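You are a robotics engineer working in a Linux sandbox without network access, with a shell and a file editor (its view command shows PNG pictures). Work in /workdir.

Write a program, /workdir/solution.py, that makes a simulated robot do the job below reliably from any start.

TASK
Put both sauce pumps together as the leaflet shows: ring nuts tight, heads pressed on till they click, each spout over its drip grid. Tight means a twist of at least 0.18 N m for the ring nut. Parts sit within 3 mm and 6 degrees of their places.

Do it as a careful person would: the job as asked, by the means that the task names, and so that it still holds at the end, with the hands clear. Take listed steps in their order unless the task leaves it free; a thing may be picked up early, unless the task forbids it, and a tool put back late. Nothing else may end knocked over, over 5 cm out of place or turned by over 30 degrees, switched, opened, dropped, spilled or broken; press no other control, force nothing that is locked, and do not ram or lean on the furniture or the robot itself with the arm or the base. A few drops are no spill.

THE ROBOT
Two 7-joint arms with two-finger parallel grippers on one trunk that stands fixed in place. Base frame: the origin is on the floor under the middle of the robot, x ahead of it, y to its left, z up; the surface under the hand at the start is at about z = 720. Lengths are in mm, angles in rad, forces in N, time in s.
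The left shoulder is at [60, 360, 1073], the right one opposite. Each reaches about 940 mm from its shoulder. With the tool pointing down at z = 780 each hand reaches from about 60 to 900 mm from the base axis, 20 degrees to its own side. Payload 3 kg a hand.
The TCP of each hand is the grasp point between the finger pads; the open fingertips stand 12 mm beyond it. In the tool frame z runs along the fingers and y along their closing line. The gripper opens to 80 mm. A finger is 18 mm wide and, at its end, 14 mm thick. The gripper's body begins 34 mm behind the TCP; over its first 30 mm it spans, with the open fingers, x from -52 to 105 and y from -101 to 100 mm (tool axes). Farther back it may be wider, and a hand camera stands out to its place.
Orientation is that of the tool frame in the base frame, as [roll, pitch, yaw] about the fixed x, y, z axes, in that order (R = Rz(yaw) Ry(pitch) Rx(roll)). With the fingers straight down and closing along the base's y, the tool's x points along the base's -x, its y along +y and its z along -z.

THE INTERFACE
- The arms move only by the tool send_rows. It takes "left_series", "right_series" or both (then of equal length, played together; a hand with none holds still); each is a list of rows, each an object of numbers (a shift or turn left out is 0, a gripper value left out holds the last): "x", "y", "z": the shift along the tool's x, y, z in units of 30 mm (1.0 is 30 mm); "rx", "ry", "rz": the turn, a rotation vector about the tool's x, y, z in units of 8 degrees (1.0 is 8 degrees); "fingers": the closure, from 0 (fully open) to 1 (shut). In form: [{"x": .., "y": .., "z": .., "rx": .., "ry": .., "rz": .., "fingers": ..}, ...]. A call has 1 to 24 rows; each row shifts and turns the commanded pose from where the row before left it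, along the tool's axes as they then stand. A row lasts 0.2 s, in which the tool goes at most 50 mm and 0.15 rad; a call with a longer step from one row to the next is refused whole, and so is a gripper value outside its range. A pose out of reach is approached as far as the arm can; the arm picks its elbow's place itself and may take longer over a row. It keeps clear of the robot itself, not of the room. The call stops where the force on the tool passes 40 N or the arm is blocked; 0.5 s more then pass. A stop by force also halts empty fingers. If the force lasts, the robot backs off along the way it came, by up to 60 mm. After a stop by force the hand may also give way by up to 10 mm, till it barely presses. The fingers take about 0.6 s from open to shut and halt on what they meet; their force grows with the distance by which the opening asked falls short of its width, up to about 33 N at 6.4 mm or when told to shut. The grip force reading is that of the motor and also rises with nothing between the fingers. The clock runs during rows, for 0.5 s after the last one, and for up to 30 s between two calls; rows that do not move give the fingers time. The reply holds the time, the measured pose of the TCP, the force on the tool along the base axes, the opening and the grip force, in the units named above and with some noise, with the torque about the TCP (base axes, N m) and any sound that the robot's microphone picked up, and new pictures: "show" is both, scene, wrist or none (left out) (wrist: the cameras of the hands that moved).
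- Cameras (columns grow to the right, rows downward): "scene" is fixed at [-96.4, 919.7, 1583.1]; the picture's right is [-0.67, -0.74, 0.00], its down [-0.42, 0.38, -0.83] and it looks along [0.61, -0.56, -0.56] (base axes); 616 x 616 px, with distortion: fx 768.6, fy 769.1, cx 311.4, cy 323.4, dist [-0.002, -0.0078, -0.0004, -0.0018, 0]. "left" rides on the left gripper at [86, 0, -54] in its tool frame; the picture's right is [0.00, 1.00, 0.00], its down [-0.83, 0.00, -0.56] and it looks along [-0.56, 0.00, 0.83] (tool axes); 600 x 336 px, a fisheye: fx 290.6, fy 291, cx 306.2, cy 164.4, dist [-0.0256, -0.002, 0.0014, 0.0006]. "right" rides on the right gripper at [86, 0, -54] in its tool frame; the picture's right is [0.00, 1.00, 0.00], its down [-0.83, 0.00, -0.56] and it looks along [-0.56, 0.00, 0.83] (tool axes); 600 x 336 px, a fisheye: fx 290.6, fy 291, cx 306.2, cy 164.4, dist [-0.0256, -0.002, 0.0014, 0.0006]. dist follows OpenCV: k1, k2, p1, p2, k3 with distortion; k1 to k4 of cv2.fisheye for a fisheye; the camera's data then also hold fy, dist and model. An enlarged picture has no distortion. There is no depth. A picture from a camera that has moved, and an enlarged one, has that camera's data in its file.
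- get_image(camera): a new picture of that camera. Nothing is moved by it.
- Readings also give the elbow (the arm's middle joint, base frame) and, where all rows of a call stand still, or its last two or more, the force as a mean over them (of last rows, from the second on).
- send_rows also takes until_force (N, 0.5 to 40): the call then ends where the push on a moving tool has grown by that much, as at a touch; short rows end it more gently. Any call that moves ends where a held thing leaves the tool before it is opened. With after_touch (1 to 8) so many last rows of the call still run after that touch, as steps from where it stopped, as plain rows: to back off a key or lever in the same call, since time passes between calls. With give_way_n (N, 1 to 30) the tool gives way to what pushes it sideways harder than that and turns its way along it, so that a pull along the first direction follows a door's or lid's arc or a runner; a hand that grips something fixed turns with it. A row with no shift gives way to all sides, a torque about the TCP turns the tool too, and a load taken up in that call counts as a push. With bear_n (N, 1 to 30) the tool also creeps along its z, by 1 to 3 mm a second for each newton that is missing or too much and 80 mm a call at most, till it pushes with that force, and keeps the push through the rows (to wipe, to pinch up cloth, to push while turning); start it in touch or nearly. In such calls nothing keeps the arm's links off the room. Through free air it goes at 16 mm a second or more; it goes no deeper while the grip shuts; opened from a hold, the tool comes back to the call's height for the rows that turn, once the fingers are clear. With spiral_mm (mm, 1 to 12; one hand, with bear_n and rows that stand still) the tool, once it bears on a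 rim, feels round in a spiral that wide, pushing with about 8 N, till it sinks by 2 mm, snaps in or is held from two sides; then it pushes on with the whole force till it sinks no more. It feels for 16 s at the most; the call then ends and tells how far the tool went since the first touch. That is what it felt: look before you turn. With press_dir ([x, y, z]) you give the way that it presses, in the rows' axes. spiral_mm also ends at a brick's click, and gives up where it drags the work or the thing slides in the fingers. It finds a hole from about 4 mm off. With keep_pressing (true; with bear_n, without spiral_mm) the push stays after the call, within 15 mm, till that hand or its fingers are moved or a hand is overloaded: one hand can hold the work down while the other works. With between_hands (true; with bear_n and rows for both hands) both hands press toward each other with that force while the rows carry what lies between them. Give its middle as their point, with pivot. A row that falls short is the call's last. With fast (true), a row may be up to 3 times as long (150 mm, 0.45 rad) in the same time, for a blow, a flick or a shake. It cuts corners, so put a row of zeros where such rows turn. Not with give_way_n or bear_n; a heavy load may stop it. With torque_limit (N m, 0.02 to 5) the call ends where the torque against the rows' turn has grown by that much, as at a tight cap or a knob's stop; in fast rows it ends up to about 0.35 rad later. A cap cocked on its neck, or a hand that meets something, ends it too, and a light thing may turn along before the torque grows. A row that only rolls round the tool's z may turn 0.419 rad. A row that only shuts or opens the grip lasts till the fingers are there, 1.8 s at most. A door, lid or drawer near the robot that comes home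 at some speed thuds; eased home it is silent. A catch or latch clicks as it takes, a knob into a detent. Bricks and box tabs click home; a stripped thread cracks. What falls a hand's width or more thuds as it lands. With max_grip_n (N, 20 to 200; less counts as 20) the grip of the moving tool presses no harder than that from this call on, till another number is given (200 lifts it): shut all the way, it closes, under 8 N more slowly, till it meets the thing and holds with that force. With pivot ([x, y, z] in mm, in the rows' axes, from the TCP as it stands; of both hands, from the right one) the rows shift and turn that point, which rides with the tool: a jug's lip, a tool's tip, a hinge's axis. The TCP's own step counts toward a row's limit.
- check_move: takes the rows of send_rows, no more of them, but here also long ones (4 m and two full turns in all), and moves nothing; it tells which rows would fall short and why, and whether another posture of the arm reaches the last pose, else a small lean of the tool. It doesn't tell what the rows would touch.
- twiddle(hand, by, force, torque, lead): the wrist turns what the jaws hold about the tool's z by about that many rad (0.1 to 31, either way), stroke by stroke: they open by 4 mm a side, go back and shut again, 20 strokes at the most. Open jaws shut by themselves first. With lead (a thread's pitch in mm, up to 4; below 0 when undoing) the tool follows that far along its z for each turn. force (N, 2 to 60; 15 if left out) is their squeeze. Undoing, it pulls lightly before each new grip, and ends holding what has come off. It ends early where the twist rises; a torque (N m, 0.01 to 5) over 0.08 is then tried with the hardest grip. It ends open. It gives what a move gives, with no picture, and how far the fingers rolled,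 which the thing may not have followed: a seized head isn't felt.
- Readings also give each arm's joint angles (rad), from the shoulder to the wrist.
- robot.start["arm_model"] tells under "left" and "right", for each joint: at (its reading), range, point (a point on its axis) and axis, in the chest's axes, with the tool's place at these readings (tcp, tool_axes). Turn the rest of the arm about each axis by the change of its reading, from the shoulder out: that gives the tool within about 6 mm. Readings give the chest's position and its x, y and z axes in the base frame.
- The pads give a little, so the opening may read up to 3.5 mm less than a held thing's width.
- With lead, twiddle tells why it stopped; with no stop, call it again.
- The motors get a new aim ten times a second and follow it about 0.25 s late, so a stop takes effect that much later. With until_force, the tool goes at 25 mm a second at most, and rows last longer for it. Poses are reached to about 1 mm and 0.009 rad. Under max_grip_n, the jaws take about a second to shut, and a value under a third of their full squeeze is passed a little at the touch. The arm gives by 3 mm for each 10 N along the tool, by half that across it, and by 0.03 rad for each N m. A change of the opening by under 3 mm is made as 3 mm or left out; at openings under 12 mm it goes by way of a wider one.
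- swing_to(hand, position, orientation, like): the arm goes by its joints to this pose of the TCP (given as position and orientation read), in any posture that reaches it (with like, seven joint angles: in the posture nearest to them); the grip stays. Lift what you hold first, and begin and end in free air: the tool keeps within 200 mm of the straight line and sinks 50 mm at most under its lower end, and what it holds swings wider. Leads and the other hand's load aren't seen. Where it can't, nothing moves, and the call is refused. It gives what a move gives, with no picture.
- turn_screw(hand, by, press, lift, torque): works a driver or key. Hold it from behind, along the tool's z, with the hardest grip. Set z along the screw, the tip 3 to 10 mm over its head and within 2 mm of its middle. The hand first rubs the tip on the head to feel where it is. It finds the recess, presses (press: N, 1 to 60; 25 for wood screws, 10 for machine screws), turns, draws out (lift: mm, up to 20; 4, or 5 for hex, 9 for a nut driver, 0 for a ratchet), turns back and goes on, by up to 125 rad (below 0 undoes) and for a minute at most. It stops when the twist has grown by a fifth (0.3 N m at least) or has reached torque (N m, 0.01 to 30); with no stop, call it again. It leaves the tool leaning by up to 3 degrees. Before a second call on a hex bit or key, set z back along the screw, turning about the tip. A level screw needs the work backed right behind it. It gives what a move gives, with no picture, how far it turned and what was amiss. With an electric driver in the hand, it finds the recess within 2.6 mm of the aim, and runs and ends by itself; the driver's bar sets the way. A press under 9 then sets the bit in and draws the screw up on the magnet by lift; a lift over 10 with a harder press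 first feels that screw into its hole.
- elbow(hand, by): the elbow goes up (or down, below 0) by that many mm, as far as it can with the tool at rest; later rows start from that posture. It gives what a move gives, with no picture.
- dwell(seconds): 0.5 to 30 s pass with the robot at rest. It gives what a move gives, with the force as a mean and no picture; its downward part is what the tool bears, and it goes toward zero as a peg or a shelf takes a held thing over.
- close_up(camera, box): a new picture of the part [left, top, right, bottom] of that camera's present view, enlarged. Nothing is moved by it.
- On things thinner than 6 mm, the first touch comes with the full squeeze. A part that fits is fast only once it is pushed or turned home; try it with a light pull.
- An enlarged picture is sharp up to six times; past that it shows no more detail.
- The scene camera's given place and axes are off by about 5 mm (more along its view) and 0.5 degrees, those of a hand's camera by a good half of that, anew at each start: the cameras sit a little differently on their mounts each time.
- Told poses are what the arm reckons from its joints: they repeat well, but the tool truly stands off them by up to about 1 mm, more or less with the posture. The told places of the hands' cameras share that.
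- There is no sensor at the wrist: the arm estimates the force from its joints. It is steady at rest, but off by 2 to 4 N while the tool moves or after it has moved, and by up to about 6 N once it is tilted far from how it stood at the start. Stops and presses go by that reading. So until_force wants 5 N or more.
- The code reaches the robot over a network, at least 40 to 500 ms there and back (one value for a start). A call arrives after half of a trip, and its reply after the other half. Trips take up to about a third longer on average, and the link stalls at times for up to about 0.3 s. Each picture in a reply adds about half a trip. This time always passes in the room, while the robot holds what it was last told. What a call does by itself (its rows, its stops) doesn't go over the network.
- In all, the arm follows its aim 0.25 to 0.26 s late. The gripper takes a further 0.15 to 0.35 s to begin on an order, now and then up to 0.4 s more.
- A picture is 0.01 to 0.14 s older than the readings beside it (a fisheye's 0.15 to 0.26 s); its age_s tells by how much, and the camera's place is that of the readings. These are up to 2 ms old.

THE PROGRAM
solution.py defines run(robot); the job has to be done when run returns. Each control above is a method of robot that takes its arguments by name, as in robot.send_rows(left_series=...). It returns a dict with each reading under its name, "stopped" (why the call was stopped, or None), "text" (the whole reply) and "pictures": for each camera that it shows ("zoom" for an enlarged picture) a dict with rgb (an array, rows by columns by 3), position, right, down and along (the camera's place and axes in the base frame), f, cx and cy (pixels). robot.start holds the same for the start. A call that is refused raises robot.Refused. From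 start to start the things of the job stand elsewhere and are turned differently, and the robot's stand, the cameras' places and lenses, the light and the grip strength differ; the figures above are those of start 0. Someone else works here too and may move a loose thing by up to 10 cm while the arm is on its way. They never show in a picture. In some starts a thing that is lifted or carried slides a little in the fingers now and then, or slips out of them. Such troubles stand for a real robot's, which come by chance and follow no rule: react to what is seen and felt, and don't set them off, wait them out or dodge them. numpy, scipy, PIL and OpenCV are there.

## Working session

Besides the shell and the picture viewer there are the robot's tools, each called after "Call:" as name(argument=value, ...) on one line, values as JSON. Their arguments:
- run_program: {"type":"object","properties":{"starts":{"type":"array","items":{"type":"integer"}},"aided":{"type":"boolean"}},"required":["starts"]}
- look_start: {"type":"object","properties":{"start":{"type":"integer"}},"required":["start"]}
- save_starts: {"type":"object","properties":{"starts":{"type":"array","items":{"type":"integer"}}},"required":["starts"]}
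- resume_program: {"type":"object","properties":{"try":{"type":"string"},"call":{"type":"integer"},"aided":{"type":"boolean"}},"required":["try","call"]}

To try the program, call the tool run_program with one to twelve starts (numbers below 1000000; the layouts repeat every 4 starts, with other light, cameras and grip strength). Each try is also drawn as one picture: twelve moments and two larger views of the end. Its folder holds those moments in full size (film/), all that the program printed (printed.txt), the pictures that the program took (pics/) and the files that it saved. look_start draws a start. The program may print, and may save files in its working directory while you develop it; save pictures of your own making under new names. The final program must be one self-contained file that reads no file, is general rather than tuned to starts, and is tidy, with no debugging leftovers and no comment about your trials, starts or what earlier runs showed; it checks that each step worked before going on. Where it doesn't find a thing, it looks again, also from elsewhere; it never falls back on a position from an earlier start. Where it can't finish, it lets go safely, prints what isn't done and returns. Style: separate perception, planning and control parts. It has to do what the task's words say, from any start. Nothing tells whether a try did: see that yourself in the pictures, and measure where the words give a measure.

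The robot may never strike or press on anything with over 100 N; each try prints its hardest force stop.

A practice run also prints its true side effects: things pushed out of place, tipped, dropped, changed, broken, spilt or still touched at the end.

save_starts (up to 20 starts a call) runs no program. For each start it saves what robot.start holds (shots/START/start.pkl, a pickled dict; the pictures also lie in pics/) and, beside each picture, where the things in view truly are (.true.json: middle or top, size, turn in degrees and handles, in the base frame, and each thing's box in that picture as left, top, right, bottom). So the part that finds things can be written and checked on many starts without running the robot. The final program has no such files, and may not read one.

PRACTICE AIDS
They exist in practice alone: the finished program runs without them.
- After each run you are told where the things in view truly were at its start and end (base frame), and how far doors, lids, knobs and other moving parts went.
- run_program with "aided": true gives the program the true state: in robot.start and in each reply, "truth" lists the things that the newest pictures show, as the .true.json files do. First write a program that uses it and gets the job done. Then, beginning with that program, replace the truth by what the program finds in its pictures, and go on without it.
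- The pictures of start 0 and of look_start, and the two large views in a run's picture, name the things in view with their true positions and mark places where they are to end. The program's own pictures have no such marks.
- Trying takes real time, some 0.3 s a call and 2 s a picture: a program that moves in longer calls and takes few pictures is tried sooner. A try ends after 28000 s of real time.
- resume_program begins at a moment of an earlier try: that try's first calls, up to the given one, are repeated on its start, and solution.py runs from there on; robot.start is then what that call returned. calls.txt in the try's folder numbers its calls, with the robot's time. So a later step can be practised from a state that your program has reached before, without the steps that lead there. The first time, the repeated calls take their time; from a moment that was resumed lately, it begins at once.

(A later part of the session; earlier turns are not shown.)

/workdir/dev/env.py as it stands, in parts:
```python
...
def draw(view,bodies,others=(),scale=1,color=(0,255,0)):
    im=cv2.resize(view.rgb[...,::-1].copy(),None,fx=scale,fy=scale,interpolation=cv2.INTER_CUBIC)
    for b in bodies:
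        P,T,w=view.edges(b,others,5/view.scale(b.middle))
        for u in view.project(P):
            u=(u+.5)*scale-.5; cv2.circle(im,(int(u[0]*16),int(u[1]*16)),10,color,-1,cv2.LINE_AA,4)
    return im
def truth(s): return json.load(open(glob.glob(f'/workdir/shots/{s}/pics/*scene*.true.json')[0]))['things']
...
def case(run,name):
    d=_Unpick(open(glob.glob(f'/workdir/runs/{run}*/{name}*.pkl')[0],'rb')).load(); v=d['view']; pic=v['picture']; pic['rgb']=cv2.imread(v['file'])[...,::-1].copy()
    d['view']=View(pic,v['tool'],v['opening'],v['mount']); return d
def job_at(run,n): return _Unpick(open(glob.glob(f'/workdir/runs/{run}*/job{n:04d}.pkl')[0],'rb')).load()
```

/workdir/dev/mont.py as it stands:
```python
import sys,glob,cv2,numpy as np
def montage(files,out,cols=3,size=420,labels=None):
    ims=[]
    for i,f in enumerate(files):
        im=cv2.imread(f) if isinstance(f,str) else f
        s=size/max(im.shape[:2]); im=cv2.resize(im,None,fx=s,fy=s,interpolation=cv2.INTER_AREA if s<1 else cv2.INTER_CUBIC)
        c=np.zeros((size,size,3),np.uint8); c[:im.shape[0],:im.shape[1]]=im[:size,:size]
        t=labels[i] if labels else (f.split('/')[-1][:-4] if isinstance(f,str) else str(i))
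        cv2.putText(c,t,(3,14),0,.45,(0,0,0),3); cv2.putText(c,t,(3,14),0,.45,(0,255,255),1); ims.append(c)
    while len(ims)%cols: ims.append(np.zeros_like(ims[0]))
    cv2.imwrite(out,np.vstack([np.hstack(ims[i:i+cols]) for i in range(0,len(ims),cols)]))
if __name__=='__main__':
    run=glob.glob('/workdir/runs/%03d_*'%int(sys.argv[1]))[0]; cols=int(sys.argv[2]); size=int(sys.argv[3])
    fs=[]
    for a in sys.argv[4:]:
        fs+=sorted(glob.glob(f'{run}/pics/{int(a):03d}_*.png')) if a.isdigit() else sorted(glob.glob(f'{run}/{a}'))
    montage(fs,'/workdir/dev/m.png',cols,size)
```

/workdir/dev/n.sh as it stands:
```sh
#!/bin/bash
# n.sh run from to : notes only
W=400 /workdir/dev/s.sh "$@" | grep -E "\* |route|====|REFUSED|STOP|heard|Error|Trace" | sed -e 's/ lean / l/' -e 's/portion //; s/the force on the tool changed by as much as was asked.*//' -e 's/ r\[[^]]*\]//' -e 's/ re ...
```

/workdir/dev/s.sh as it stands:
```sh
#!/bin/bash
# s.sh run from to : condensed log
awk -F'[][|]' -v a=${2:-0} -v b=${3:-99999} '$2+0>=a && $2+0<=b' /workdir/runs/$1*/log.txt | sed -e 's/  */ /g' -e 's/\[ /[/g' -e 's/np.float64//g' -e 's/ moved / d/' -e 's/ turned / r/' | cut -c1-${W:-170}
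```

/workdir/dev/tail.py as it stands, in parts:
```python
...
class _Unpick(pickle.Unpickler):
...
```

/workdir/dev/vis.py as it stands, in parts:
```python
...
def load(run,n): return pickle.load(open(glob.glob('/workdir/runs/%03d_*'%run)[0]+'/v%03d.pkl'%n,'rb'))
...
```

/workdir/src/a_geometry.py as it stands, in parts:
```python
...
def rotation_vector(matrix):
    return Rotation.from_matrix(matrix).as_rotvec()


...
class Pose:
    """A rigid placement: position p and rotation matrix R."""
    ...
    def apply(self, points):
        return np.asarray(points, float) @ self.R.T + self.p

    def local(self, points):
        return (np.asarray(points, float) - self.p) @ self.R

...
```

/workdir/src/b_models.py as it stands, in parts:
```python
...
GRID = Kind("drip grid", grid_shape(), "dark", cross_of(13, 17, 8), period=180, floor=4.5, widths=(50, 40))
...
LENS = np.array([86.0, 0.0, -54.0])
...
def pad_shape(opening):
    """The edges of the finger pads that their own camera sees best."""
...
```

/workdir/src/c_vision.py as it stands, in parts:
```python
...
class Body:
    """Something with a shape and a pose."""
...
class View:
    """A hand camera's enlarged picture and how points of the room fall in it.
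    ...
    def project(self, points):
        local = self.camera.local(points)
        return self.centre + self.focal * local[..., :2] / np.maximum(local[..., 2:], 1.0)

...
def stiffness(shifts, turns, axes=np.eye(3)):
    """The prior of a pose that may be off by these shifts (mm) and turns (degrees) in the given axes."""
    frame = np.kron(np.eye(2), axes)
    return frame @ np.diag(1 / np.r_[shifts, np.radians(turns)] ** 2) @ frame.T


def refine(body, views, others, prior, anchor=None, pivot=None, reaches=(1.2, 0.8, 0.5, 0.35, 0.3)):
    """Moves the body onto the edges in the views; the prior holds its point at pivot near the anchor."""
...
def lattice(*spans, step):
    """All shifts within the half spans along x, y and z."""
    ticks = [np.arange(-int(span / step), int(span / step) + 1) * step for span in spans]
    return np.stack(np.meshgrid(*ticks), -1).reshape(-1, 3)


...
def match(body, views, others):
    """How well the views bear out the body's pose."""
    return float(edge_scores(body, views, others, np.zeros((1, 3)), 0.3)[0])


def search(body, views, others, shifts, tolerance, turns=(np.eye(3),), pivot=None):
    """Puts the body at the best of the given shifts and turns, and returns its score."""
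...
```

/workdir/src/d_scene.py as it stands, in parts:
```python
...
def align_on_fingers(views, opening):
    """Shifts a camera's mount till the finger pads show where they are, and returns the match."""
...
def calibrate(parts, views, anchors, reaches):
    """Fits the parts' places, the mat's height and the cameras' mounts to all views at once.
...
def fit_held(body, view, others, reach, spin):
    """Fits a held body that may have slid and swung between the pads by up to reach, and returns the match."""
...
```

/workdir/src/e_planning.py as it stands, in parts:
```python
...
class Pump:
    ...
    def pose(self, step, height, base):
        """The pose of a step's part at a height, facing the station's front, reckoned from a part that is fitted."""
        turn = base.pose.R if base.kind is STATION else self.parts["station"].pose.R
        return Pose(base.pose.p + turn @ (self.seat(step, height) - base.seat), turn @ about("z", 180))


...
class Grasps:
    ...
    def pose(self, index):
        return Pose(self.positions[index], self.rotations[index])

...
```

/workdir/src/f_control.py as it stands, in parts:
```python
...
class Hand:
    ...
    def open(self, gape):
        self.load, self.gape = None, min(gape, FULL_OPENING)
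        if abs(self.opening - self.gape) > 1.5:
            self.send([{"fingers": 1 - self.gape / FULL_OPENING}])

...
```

```bash
cd /workdir; dev/n.sh 021_start30 845 900; echo; dev/n.sh 021_start21 640 655; echo; dev/n.sh 021_start31 810 824; echo; dev/n.sh 021_start25 900 915
```

```text
[847|1124] * in hand red head 0.76 at [860.5 238.6 932. ] d[-0.1 0.6 0.1] l0.5 o0847_2
[847|1124] * guide red plunger 0.74 at [860.9 238.6 816.3] d[0.3 0.3 0.3] l0.0 o0847_3 exposure 0.30
[851|1127] * in hand red head 0.74 at [861.1 238.6 901.9] d[0.2 -0.1 -0.2] l0.4 o0851_4
[851|1127] * guide red plunger 0.00 at [860.9 238.6 816. ] d[0. 0. 0.] l0.0 o0851_5 exposure 0.00
[853|1131] send_ l 14 {'until_force': 7.0} [862.4 236.8 909.2] F [-0.7 0. 1.4] M [-0.15 -0.24 0.02] w 37.1 STOP:stopped in row 13 
[853|1131] * lowered head True short 0.9 [-0.7 0. 1.4]
[856|1136] send_ l 5 {'bear_n': 24, 'press_dir': [-0.35694929447691137, -0.0042900917635504965, 0.934113909694688]} [862.8 236.5 9
[856|1136] * clicked True -7.572522319095583
[863|1142] * datum ring nut 0.63 at [861.9 238.6 829.3] d[1.4 0.7 -0.2] l0.0 o0863_6
[863|1142] * review red head 0.85 at [861. 238.9 882.4] d[-0.9 0.4 2.1] l1.2 o0863_7
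[863|1142] * offset [-1.4 0.5 2.1] across 2.2 along -1.3 yaw -3.2 l1.2
[867|1147] * datum ring nut 0.65 at [861.2 237.9 829. ] d[0.7 0. -0.5] l0.0 o0867_8
[867|1147] * review red head 0.81 at [862. 238. 878.9] d[0.9 0.1 -1.2] l4.0 o0867_9
[867|1147] * offset [0. 1.7 -1.2] across 1.4 along 1.5 yaw -4.4 l4.0
[872|1152] * datum ring nut 0.72 at [862. 237.9 829.2] d[1.6 0. -0.3] l0.0 o0872_0
[872|1152] * review red head 0.64 at [862.7 235.6 880.1] d[0.8 -2.2 -0.1] l0.8 o0872_1
[872|1152] * offset [0.4 -2.3 -0.1] across 1.5 along 1.8 yaw -4.1 l0.8
[872|1152] * SETBACK the red head is not seen at its place
[880|1163] * clicked True -2.3725223190956513
[887|1170] * datum ring nut 0.60 at [861.3 238.5 829.3] d[0.9 0.7 -0.2] l0.0 o0887_2
[887|1170] * review red head 0.88 at [860.3 238.6 882.2] d[-1. 0.1 1.9] l1.1 o0887_3
[887|1170] * offset [-1.5 0.3 1.9] across 2.2 along -1.0 yaw 0.7 l1.1
[887|1170] ==== checkpoint 17 call 887
[887|1170] route yellow head left cost 1.2 tilt 15 yaw -54->6 to [832. 125. 888.]
[892|1176] * confirm yellow head 0.89 at [644.2 444.2 723. ] d[-0.9 0. 0. ] l0.0 o0892_4
[896|1180] * confirm yellow head 0.90 at [644.1 444.4 723. ] d[-0.1 0.2 0. ] l0.0 o0896_5

[642|760] * datum barrel 0.94 at [812.6 150.3 760.1] d[-0.2 -0.1 1.4] l2.3 o0642_1
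[642|760] * review yellow plunger 0.80 at [812.8 150.2 817.7] d[0.3 -0.1 0.6] l0.6 o0642_2
[642|760] * offset [-0.4 0.2 0.6] across 0.2 along -0.8 yaw -0.0 l0.6
[642|760] ==== checkpoint 12 call 642
[642|760] route ring nut left cost 1.5 tilt 10 yaw -20->-4 to [821. 265. 837.]
[647|766] * confirm ring nut 0.88 at [740.7 410.8 722.7] d[-0.6 -0.7 0. ] l0.0 o0647_3
[651|769] * confirm ring nut 0.02 at [740.9 409.8 722.7] d[0.2 -1. 0. ] l0.0 o0651_4
[651|769] * SETBACK the ring nut is not where it was

[810|1081] * datum ring nut 0.67 at [851.6 253.9 829.3] d[0.9 0. -0.2] l0.0 o0810_5
[810|1081] * review collar 0.89 at [851.2 254.3 856. ] d[-0.3 0.5 0.8] l0.6 o0810_6
[810|1081] * offset [-0.4 0.5 0.8] across 0.3 along -1.0 yaw 0.0 l0.6
[810|1081] ==== checkpoint 15 call 810
[810|1081] route collar left cost 1.2 tilt 15 yaw 10->-36 to [838. 140. 855.]
[816|1088] * confirm collar 0.83 at [741.5 -3. 723. ] d[-0. 0.6 0. ] l0.0 o0816_7
[820|1092] * confirm collar 0.00 at [743. -1.1 723. ] d[1.5 1.9 0. ] l0.0 o0820_8
[820|1092] * SETBACK the collar is not where it was

[904|1534] * datum ring nut 0.78 at [816. 150.7 829.2] d[1.4 -0.6 -0.2] l0.1 o0904_6
[904|1534] * review collar 0.95 at [815. 150.8 855.9] d[-0.9 0.2 0.7] l0.8 o0904_7
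[904|1534] * offset [-1.1 0.1 0.7] across 0.5 along -1.2 yaw -0.0 l0.8
[904|1534] ==== checkpoint 16 call 904
[904|1534] route red head left cost 2.1 tilt -10 yaw -28->-144 to [822. 267. 888.]
[909|1542] * confirm red head 0.21 at [609.6 -51.4 722.9] d[5.3 -4.3 0. ] l0.0 o0909_8
[909|1542] * SETBACK the red head is not where it was
```

```bash
cd /workdir/dev; cat > t20.py <<'E'
from env import *
ims=[]
for run,n in [('021_start26','o0086_3'),('021_start25','o0052_3'),('021_start26','o0054_3'),('021_start21','o0123_8')]:
    d=case(run,n); v=d['view']; b=Body(GRID.shape,d['before']); s=fit_held(b,v,[o for o in d['others'] if o is not d['body']],0,2); print(s,(b.pose.p-d['before'].p))
    v.rgb=(255*(v.rgb/255.)**0.5).astype(np.uint8)
    u=v.project(b.middle).astype(int); im=draw(v,[b],scale=2); raw=cv2.resize(v.rgb[...,::-1],None,fx=2,fy=2,interpolation=cv2.INTER_CUBIC)
    for i in (raw,im): ims.append(cv2.resize(cv2.getRectSubPix(i,(700,600),(2.*u[0],2.*u[1])),(466,400),interpolation=cv2.INTER_AREA))
cv2.imwrite('m.png',np.vstack([np.hstack(ims[:4]),np.hstack(ims[4:])]))
E
python3 t20.py
```

```text
0.20471545797790186 [-1.11  0.38 -1.79]
0.40886686684113005 [-0.25 -0.2  -0.73]
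0.7002491532230452 [ 0.34 -0.25  0.34]
0.5498986725855946 [ 0.08 -0.11  0.3 ]
```

View /workdir/dev/m.png

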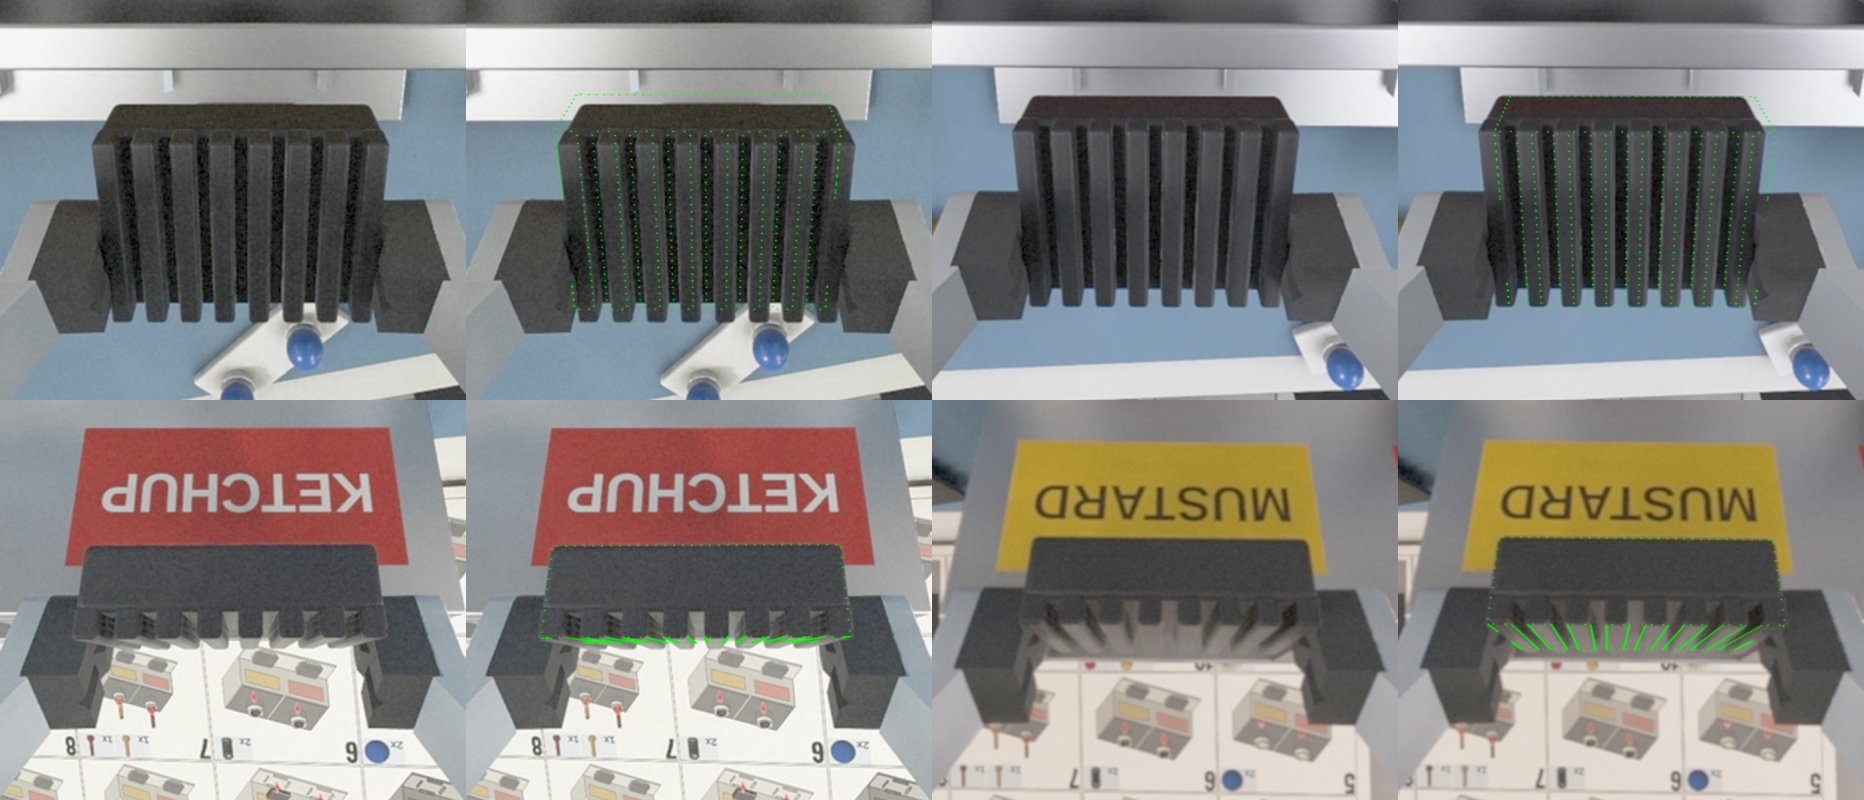

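```bash
cd /workdir/dev; cat >> env.py <<'E'
def survey_of(run,k=0):
    raw=_Unpick(open(sorted(glob.glob(f'/workdir/runs/{run}*/survey*.pkl'))[k],'rb')).load(); mounts={}; V=[]
    for pic,tool,opening,mid in raw:
        pic=dict(pic); pic['rgb']=cv2.imread(pic['file'])[...,::-1].copy(); V.append(View(pic,tool,opening,mounts.setdefault(mid,Pose())))
    return V,list(mounts.values())
def errors(scene,lay):
    out=[]
    for t in truth(lay):
        c=np.array(t.get('middle',t.get('top')))[:2]; P=[p for p in [scene.station]+scene.parts if p.kind.name.split()[-1]==t['name'].split()[-1] and 'head' not in p.kind.name]
        if P:
            e=min((p.pose.p[:2]-c for p in P),key=np.linalg.norm); out.append((t['name'],e))
    return out
E
cat > t21.py <<'E'
from env import *
ims=[]
for s in map(int,sys.argv[1:]):
    V,M=survey_of(f'021_start{s}'); sc=[align_on_fingers([v for v in V if v.mount is m],79.9) for m in M]
    j=job_at(f'021_start{s}',int(sorted(glob.glob(f'/workdir/runs/021_start{s}/job*'))[0][-8:-4]))
    E=errors(j.bench.scene,s%4); e=np.array([x for _,x in E if np.linalg.norm(x)<10])
    print(s,'pads',np.round(sc,2),[m.p.round(1) for m in M],'final',[(h.mount.p.round(1),np.degrees(rotation_vector(h.mount.R)).round(2)) for h in j.bench.hands],'err mean',e.mean(0).round(1),'sd',e.std(0).round(1),len(e),'h %.1f'%j.bench.scene.height)
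    v=V[4]; b=Body(pad_shape(79.9),v.tool); v.fingers=[]; im=draw(v,[b],scale=2); u=v.project(v.tool.apply([0,45,0])); w=v.project(v.tool.apply([0,-45,0]))
    ims.append(np.hstack([cv2.getRectSubPix(im,(240,300),tuple(2.*x)) for x in (w,u)]))
cv2.imwrite('m.png',np.vstack([np.hstack(ims[:4]),np.hstack(ims[4:])]))
E
python3 t21.py 21 22 25 26 28 29 30 31
```

```text
Traceback (most recent call last):
  File "/workdir/dev/t21.py", line 6, in <module>
    E=errors(j.bench.scene,s%4); e=np.array([x for _,x in E if np.linalg.norm(x)<10])
  File "/workdir/dev/env.py", line 41, in errors
    c=np.array(t.get('middle',t.get('top')))[:2]; P=[p for p in [scene.station]+scene.parts if p.kind.name.split()[-1]==t['name'].split()[-1] and 'head' not in p.kind.name]
      ~~~~~~~~~~~~~~~~~~~~~~~~~~~~~~~~~~~~~~^^^^
IndexError: too many indices for array: array is 0-dimensional, but 1 were indexed
```

View /workdir/dev/m.png

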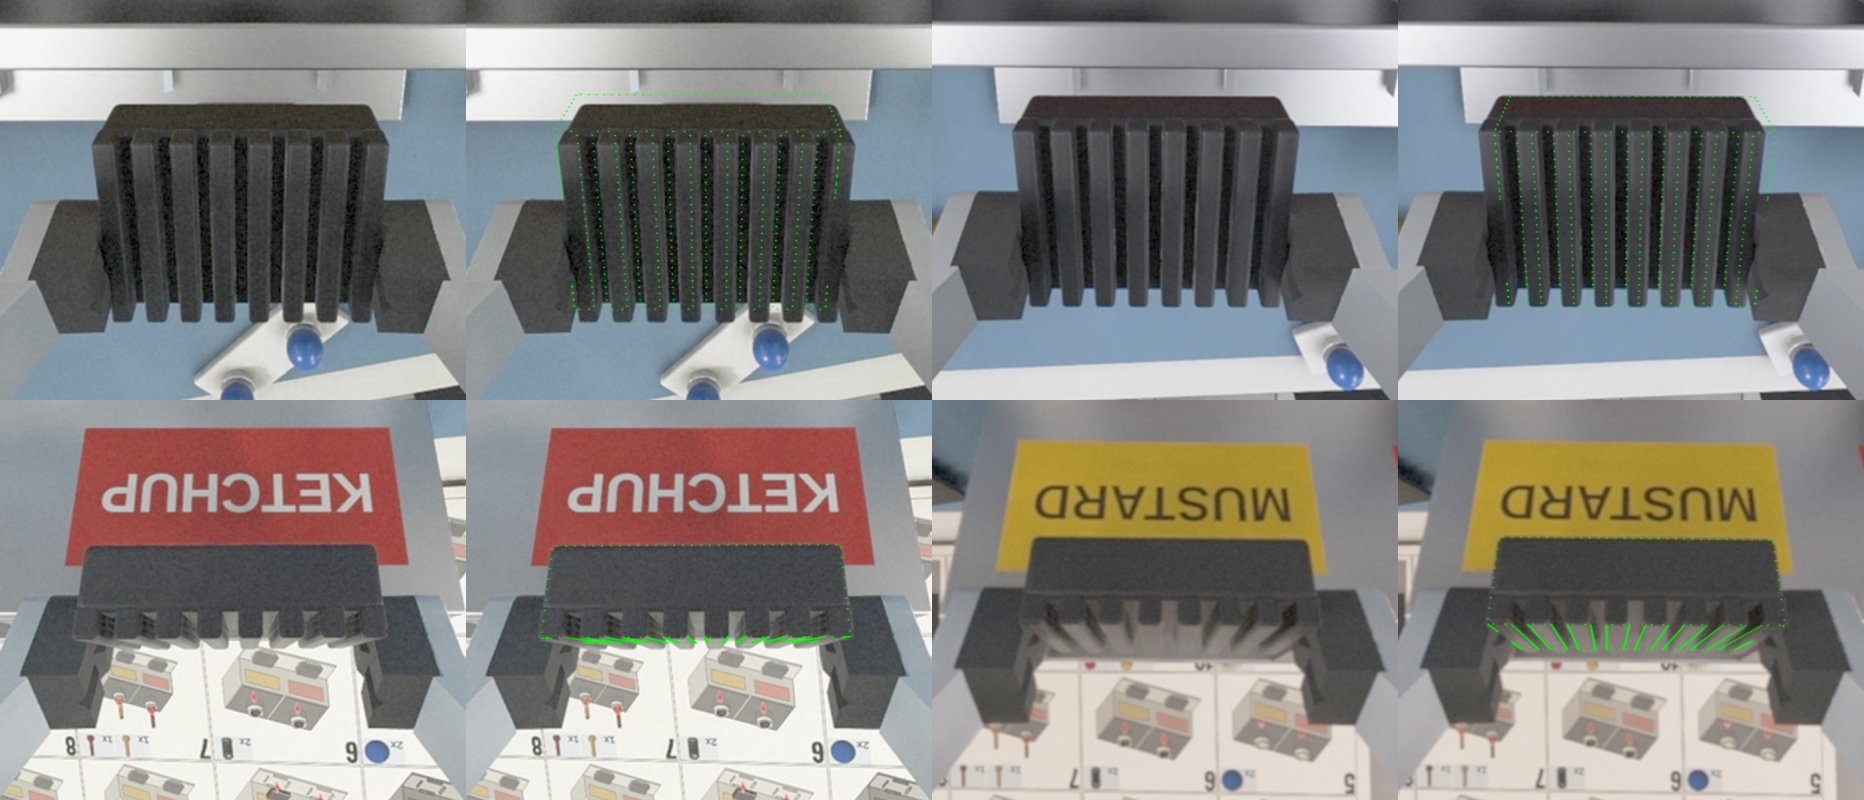

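```bash
cd /workdir/dev; python3 -c "
from env import *
print(truth(1)[1], len(truth(1)))"; sed -i "s/t.get('middle',t.get('top'))/t[[k for k in t if k.startswith(('middle','top','at','pos'))][0]]/" env.py; python3 t21.py 21 22 25 26 28 29 30 31
```

```text
{'name': 'drip grid', 'centre': [637.0, 274.0, 730.0], 'size': [50.0, 40.0, 15.0], 'yaw': -101.0, 'tilt': 0, 'foot_top_z': [723.0, 738.0], 'box': [316, 372, 352, 404]} 16Traceback (most recent call last):
  File "/workdir/dev/t21.py", line 6, in <module>
    E=errors(j.bench.scene,s%4); e=np.array([x for _,x in E if np.linalg.norm(x)<10])
  File "/workdir/dev/env.py", line 41, in errors
    c=np.array(t[[k for k in t if k.startswith(('middle','top','at','pos'))][0]])[:2]; P=[p for p in [scene.station]+scene.parts if p.kind.name.split()[-1]==t['name'].split()[-1] and 'head' not in p.kind.name]
                 ~~~~~~~~~~~~~~~~~~~~~~~~~~~~~~~~~~~~~~~~~~~~~~~~~~~~~~~~~~~^^^
IndexError: list index out of range
```

```bash
cd /workdir/dev; sed -i "s/t\[\[k for k in t if k.startswith(('middle','top','at','pos'))\]\[0\]\]/t['centre']/" env.py; python3 t21.py 21 22 25 26 28 29 30 31
```

```text
21 pads [0.86 0.8 ] [array([ 3.1,  2.9, -2.1]), array([-1.2, -1.5,  2.7])] final [(array([ 3.7,  2.8, -2. ]), array([-0.14,  0.16,  0.15])), (array([-0.8, -1.2,  2.5]), array([ 0.05,  0.08, -0.51]))] err mean [-0.  -0.1] sd [0.7 0.8] 16 h 722.7
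22 pads [0.76 0.76] [array([ 3.1,  0.8, -3.9]), array([ 3.2,  2.3, -8.9])] final [(array([ 3.6,  0.6, -4.3]), array([ 0.01, -0.26,  0.07])), (array([ 3.6,  2.3, -8.6]), array([-0.42, -0.15, -0.08]))] err mean [ 0.4 -0.5] sd [0.7 0.7] 16 h 723.0
25 pads [0.75 0.81] [array([-0.6, -2.3, -0.2]), array([ 1. , -1.6, -2. ])] final [(array([-0.5, -2. , -0.2]), array([-0.12,  0.04,  0.08])), (array([ 1. , -1.2, -1.8]), array([-0.  , -0.03, -0.32]))] err mean [0.3 1.1] sd [0.6 0.9] 16 h 722.9
26 pads [0.78 0.82] [array([ 4.2, -1.4, -5.4]), array([1. , 3.1, 1.7])] final [(array([ 4.9, -1.5, -5.7]), array([ 0.08, -0.31, -0.03])), (array([1.3, 3.2, 1.8]), array([0.12, 0.13, 0.1 ]))] err mean [ 0.4 -0.3] sd [0.7 0.8] 16 h 722.8
28 pads [0.82 0.64] [array([ 1.5, -0.6, -1.5]), array([0.3, 0. , 0.2])] final [(array([ 1.5, -0.7, -0.9]), array([0.15, 0.21, 0.37])), (array([ 0.3,  0.3, -0.1]), array([-0.18, -0.1 , -0.06]))] err mean [1.8 0.1] sd [0.6 0.8] 16 h 723.0
29 pads [0.73 0.74] [array([-0. , -2.2, -1.7]), array([ 0.7, -0.8, -4.4])] final [(array([ 0.2, -2.2, -1.6]), array([ 0.01, -0.19,  0.2 ])), (array([ 0.7, -0.2, -4.3]), array([ 0.09,  0.21, -0.04]))] err mean [ 0.5 -0.3] sd [0.5 0.9] 16 h 722.7
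30 pads [0.75 0.84] [array([-0.2,  1. , -1.8]), array([-2. , -2.2,  1.6])] final [(array([-0.2,  1. , -1.6]), array([ 0.25,  0.08, -0.05])), (array([-2. , -1.8,  1.6]), array([ 0.18, -0.02,  0.06]))] err mean [0.7 0.5] sd [0.6 0.8] 16 h 723.0
31 pads [0.87 0.7 ] [array([-1.6, -0. , -1.6]), array([ 4.6,  0.1, -6.7])] final [(array([-1.6, -0. , -1.5]), array([-0.06,  0.07,  0.01])), (array([ 4.5,  0.3, -6.6]), array([0.01, 0.02, 0.27]))] err mean [1.7 0.6] sd [0.5 0.9] 16 h 723.0
```

View /workdir/dev/m.png

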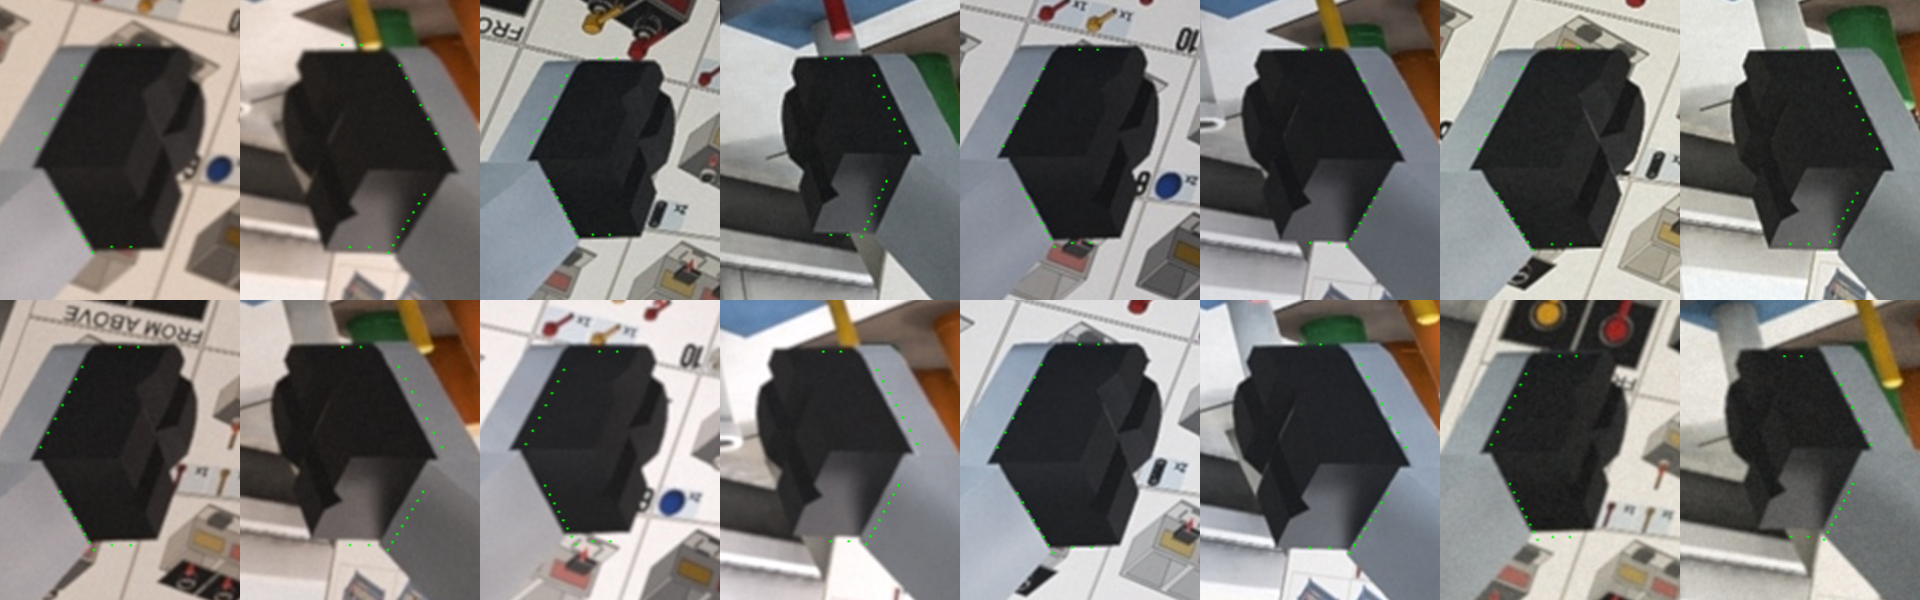

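```bash
cd /workdir/dev; cat > t22.py <<'E'
from env import *
for s in map(int,sys.argv[1:]):
    V,M=survey_of(f'021_start{s}'); sc=[align_on_fingers([v for v in V if v.mount is m],79.9) for m in M]
    print(s)
    for v in V:
        v.fingers=[]; b=Body(pad_shape(79.9),v.tool); search(b,[v],[],lattice(2,2,2,step=.5)@v.tool.R.T,.5); refine(b,[v],[],stiffness((3,3,3),(.001,)*3),reaches=(.6,.4,.3))
        print('  lens',v.lens.p-LENS,np.degrees(rotation_vector(v.lens.R@V[0].lens.R.T)),'pads',v.tool.local(b.pose.p),'%.2f'%match(b,[v],[]),'f %.1f'%v.focal,v.centre)
E
python3 t22.py 26 28
```

```text
26
  lens [-0.98  0.35  0.08] [0. 0. 0.] pads [-0.59  0.04 -0.1 ] 0.75 f 381.1 [314.9 291. ]
  lens [-0.66 -0.68  0.13] [-0.09  0.03  0.01] pads [-0.24 -0.87 -0.05] 0.70 f 381.1 [314.9 291. ]
  lens [-0.23  0.28  0.48] [ 0.04  0.05 -0.  ] pads [ 0.29 -0.09  0.37] 0.72 f 381.1 [314.9 291. ]
  lens [ 0.72 -1.05  0.93] [0.02 0.03 0.04] pads [ 0.08 -0.29  0.04] 0.71 f 381.1 [314.9 291. ]
  lens [ 1.14 -0.2   0.26] [-0.06 -0.03  0.02] pads [ 0.52  0.71 -0.74] 0.72 f 381.1 [314.9 291. ]
  lens [ 0.51 -0.7   0.82] [ 0.    0.02 -0.01] pads [-0.24  0.14 -0.09] 0.67 f 381.1 [314.9 291. ]
  lens [ 0.35 -1.18  0.75] [-0.07  0.05  0.01] pads [-0.28 -0.26 -0.12] 0.72 f 381.1 [314.9 291. ]
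  lens [ 0.42 -0.56  0.73] [-0.01  0.04  0.  ] pads [-0.21  0.31 -0.13] 0.72 f 381.1 [314.9 291. ]
  lens [ 1.41 -0.32  0.58] [0.   0.04 0.08] pads [ 0.79  0.41 -0.32] 0.71 f 381.1 [314.9 291. ]
28
  lens [0.84 0.78 0.5 ] [0. 0. 0.] pads [ 0.09 -0.07 -0.05] 0.70 f 381.1 [314.9 291. ]
  lens [0.47 1.14 0.28] [-0.01  0.02 -0.01] pads [-0.29  0.35 -0.21] 0.76 f 381.1 [314.9 291. ]
  lens [1.1  0.16 0.26] [-0.01  0.05  0.01] pads [ 0.28 -0.62 -0.14] 0.77 f 381.1 [314.9 291. ]
  lens [-0.81  0.39  1.03] [0.02 0.05 0.01] pads [-0.79  0.57  0.64] 0.73 f 381.1 [314.9 291. ]
  lens [-0.5  -0.98  1.32] [-0.01 -0.05 -0.02] pads [-0.57 -0.72  0.78] 0.70 f 381.1 [314.9 291. ]
  lens [-1.43 -0.05  0.32] [ 0.03 -0.05  0.07] pads [-1.54  0.02 -0.19] 0.73 f 381.1 [314.9 291. ]
  lens [-0.67  0.6   1.1 ] [ 0.03 -0.09 -0.03] pads [-0.77  0.84  0.5 ] 0.74 f 381.1 [314.9 291. ]
  lens [-1.21 -0.02  0.42] [ 0.05 -0.01  0.03] pads [-1.25  0.08 -0.04] 0.74 f 381.1 [314.9 291. ]
  lens [-0.62 -0.69  0.95] [ 0.02  0.01 -0.05] pads [-0.67 -0.4   0.44] 0.68 f 381.1 [314.9 291. ]
```

```bash
cd /workdir/dev; cat > t23.py <<'E'
from env import *
for s in map(int,sys.argv[1:]):
  for mode in 'told','fixed':
    V,M=survey_of(f'021_start{s}')
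    if mode=='fixed':
        for v in V: v.lens=Pose(LENS,v.lens.R)
    sc=[align_on_fingers([v for v in V if v.mount is m],79.9) for m in M]
    j=job_at(f'021_start{s}',int(sorted(glob.glob(f'/workdir/runs/021_start{s}/job*'))[0][-8:-4])); S=j.bench.scene
    T=[v.tool for v in V]; calibrate([S.station]+S.parts,V,[(m,Pose(m.p)) for m in M],(2,1.5,1,.8,.8))
    d=np.array([v.tool.p-t.p for v,t in zip(V,T)]); e=np.array([x for _,x in errors(S,s%4)])
    print(s,mode,np.round(sc,2),'view corr rms',np.sqrt((d**2).mean(0)),'err',e.mean(0),e.std(0),'h %.1f'%S.height,[m.p.round(1) for m in M])
print(sorted(glob.glob(f'/workdir/runs/021_start{s}/survey*.pkl')), V[0].raw[0], V[0].raw[1].p)
E
python3 t23.py 21 25 26 28 31
```

```text
21 told [0.86 0.8 ] view corr rms [0.39 0.41 0.18] err [-0.15 -0.26] [0.9  0.85] h 722.5 [array([ 3.5,  2.7, -1.9]), array([-1. , -1.1,  2.6])]
21 fixed [0.86 0.88] view corr rms [0.2  0.36 0.2 ] err [ 0.29 -0.41] [0.89 0.85] h 722.5 [array([ 3.4,  1.3, -1.6]), array([-0.2, -0.4,  3.6])]
25 told [0.75 0.81] view corr rms [0.45 0.39 0.2 ] err [0.3  1.03] [0.82 0.85] h 722.9 [array([-0.5, -2. , -0.2]), array([ 1. , -1.2, -1.8])]
25 fixed [0.84 0.86] view corr rms [0.14 0.26 0.22] err [0.52 0.58] [0.85 0.82] h 723.0 [array([ 0.4, -3.1,  0.2]), array([ 0.9, -0.5, -0.8])]
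26 told [0.78 0.82] view corr rms [0.43 0.3  0.22] err [ 0.46 -0.23] [0.75 0.81] h 722.7 [array([ 4.7, -1.5, -5.4]), array([1.2, 3.2, 1.9])]
26 fixed [0.84 0.85] view corr rms [0.21 0.24 0.17] err [ 0.65 -0.08] [0.71 0.82] h 722.8 [array([ 4.2, -1.3, -5.3]), array([1.9, 2.6, 2.5])]
28 told [0.82 0.64] view corr rms [0.25 0.25 0.33] err [ 1.7  -0.04] [0.57 0.96] h 722.9 [array([ 1.3, -0.9, -0.8]), array([ 0.3,  0.3, -0.2])]
28 fixed [0.86 0.87] view corr rms [0.23 0.24 0.27] err [1.04 0.16] [0.46 0.93] h 723.2 [array([ 2.5, -0.1, -0.6]), array([0.2, 0.2, 0.4])]
31 told [0.87 0.7 ] view corr rms [0.23 0.33 0.28] err [1.68 0.55] [0.51 0.97] h 723.0 [array([-1.6, -0. , -1.5]), array([ 4.5,  0.3, -6.6])]
31 fixed [0.87 0.84] view corr rms [0.18 0.25 0.29] err [1.06 0.75] [0.48 0.96] h 723.1 [array([-0.9,  0.9, -1.4]), array([ 4.3, -0.3, -6. ])]
['/workdir/runs/021_start31/survey0034.pkl'] {'position': array([ 574.9,  -99.8, 1094.3]), 'right': array([-0.,  1.,  0.]), 'down': array([0.91, 0.  , 0.41]), 'along': array([ 0.41,  0.  , -0.91]), 'f': 381.1, 'cx': 314.9, 'cy': 291.0, 'age_s': 0.228, 'file': '/workdir/runs/021_start31/p0005_zoom.jpg'} [ 651.  -100.6 1026.5]
```

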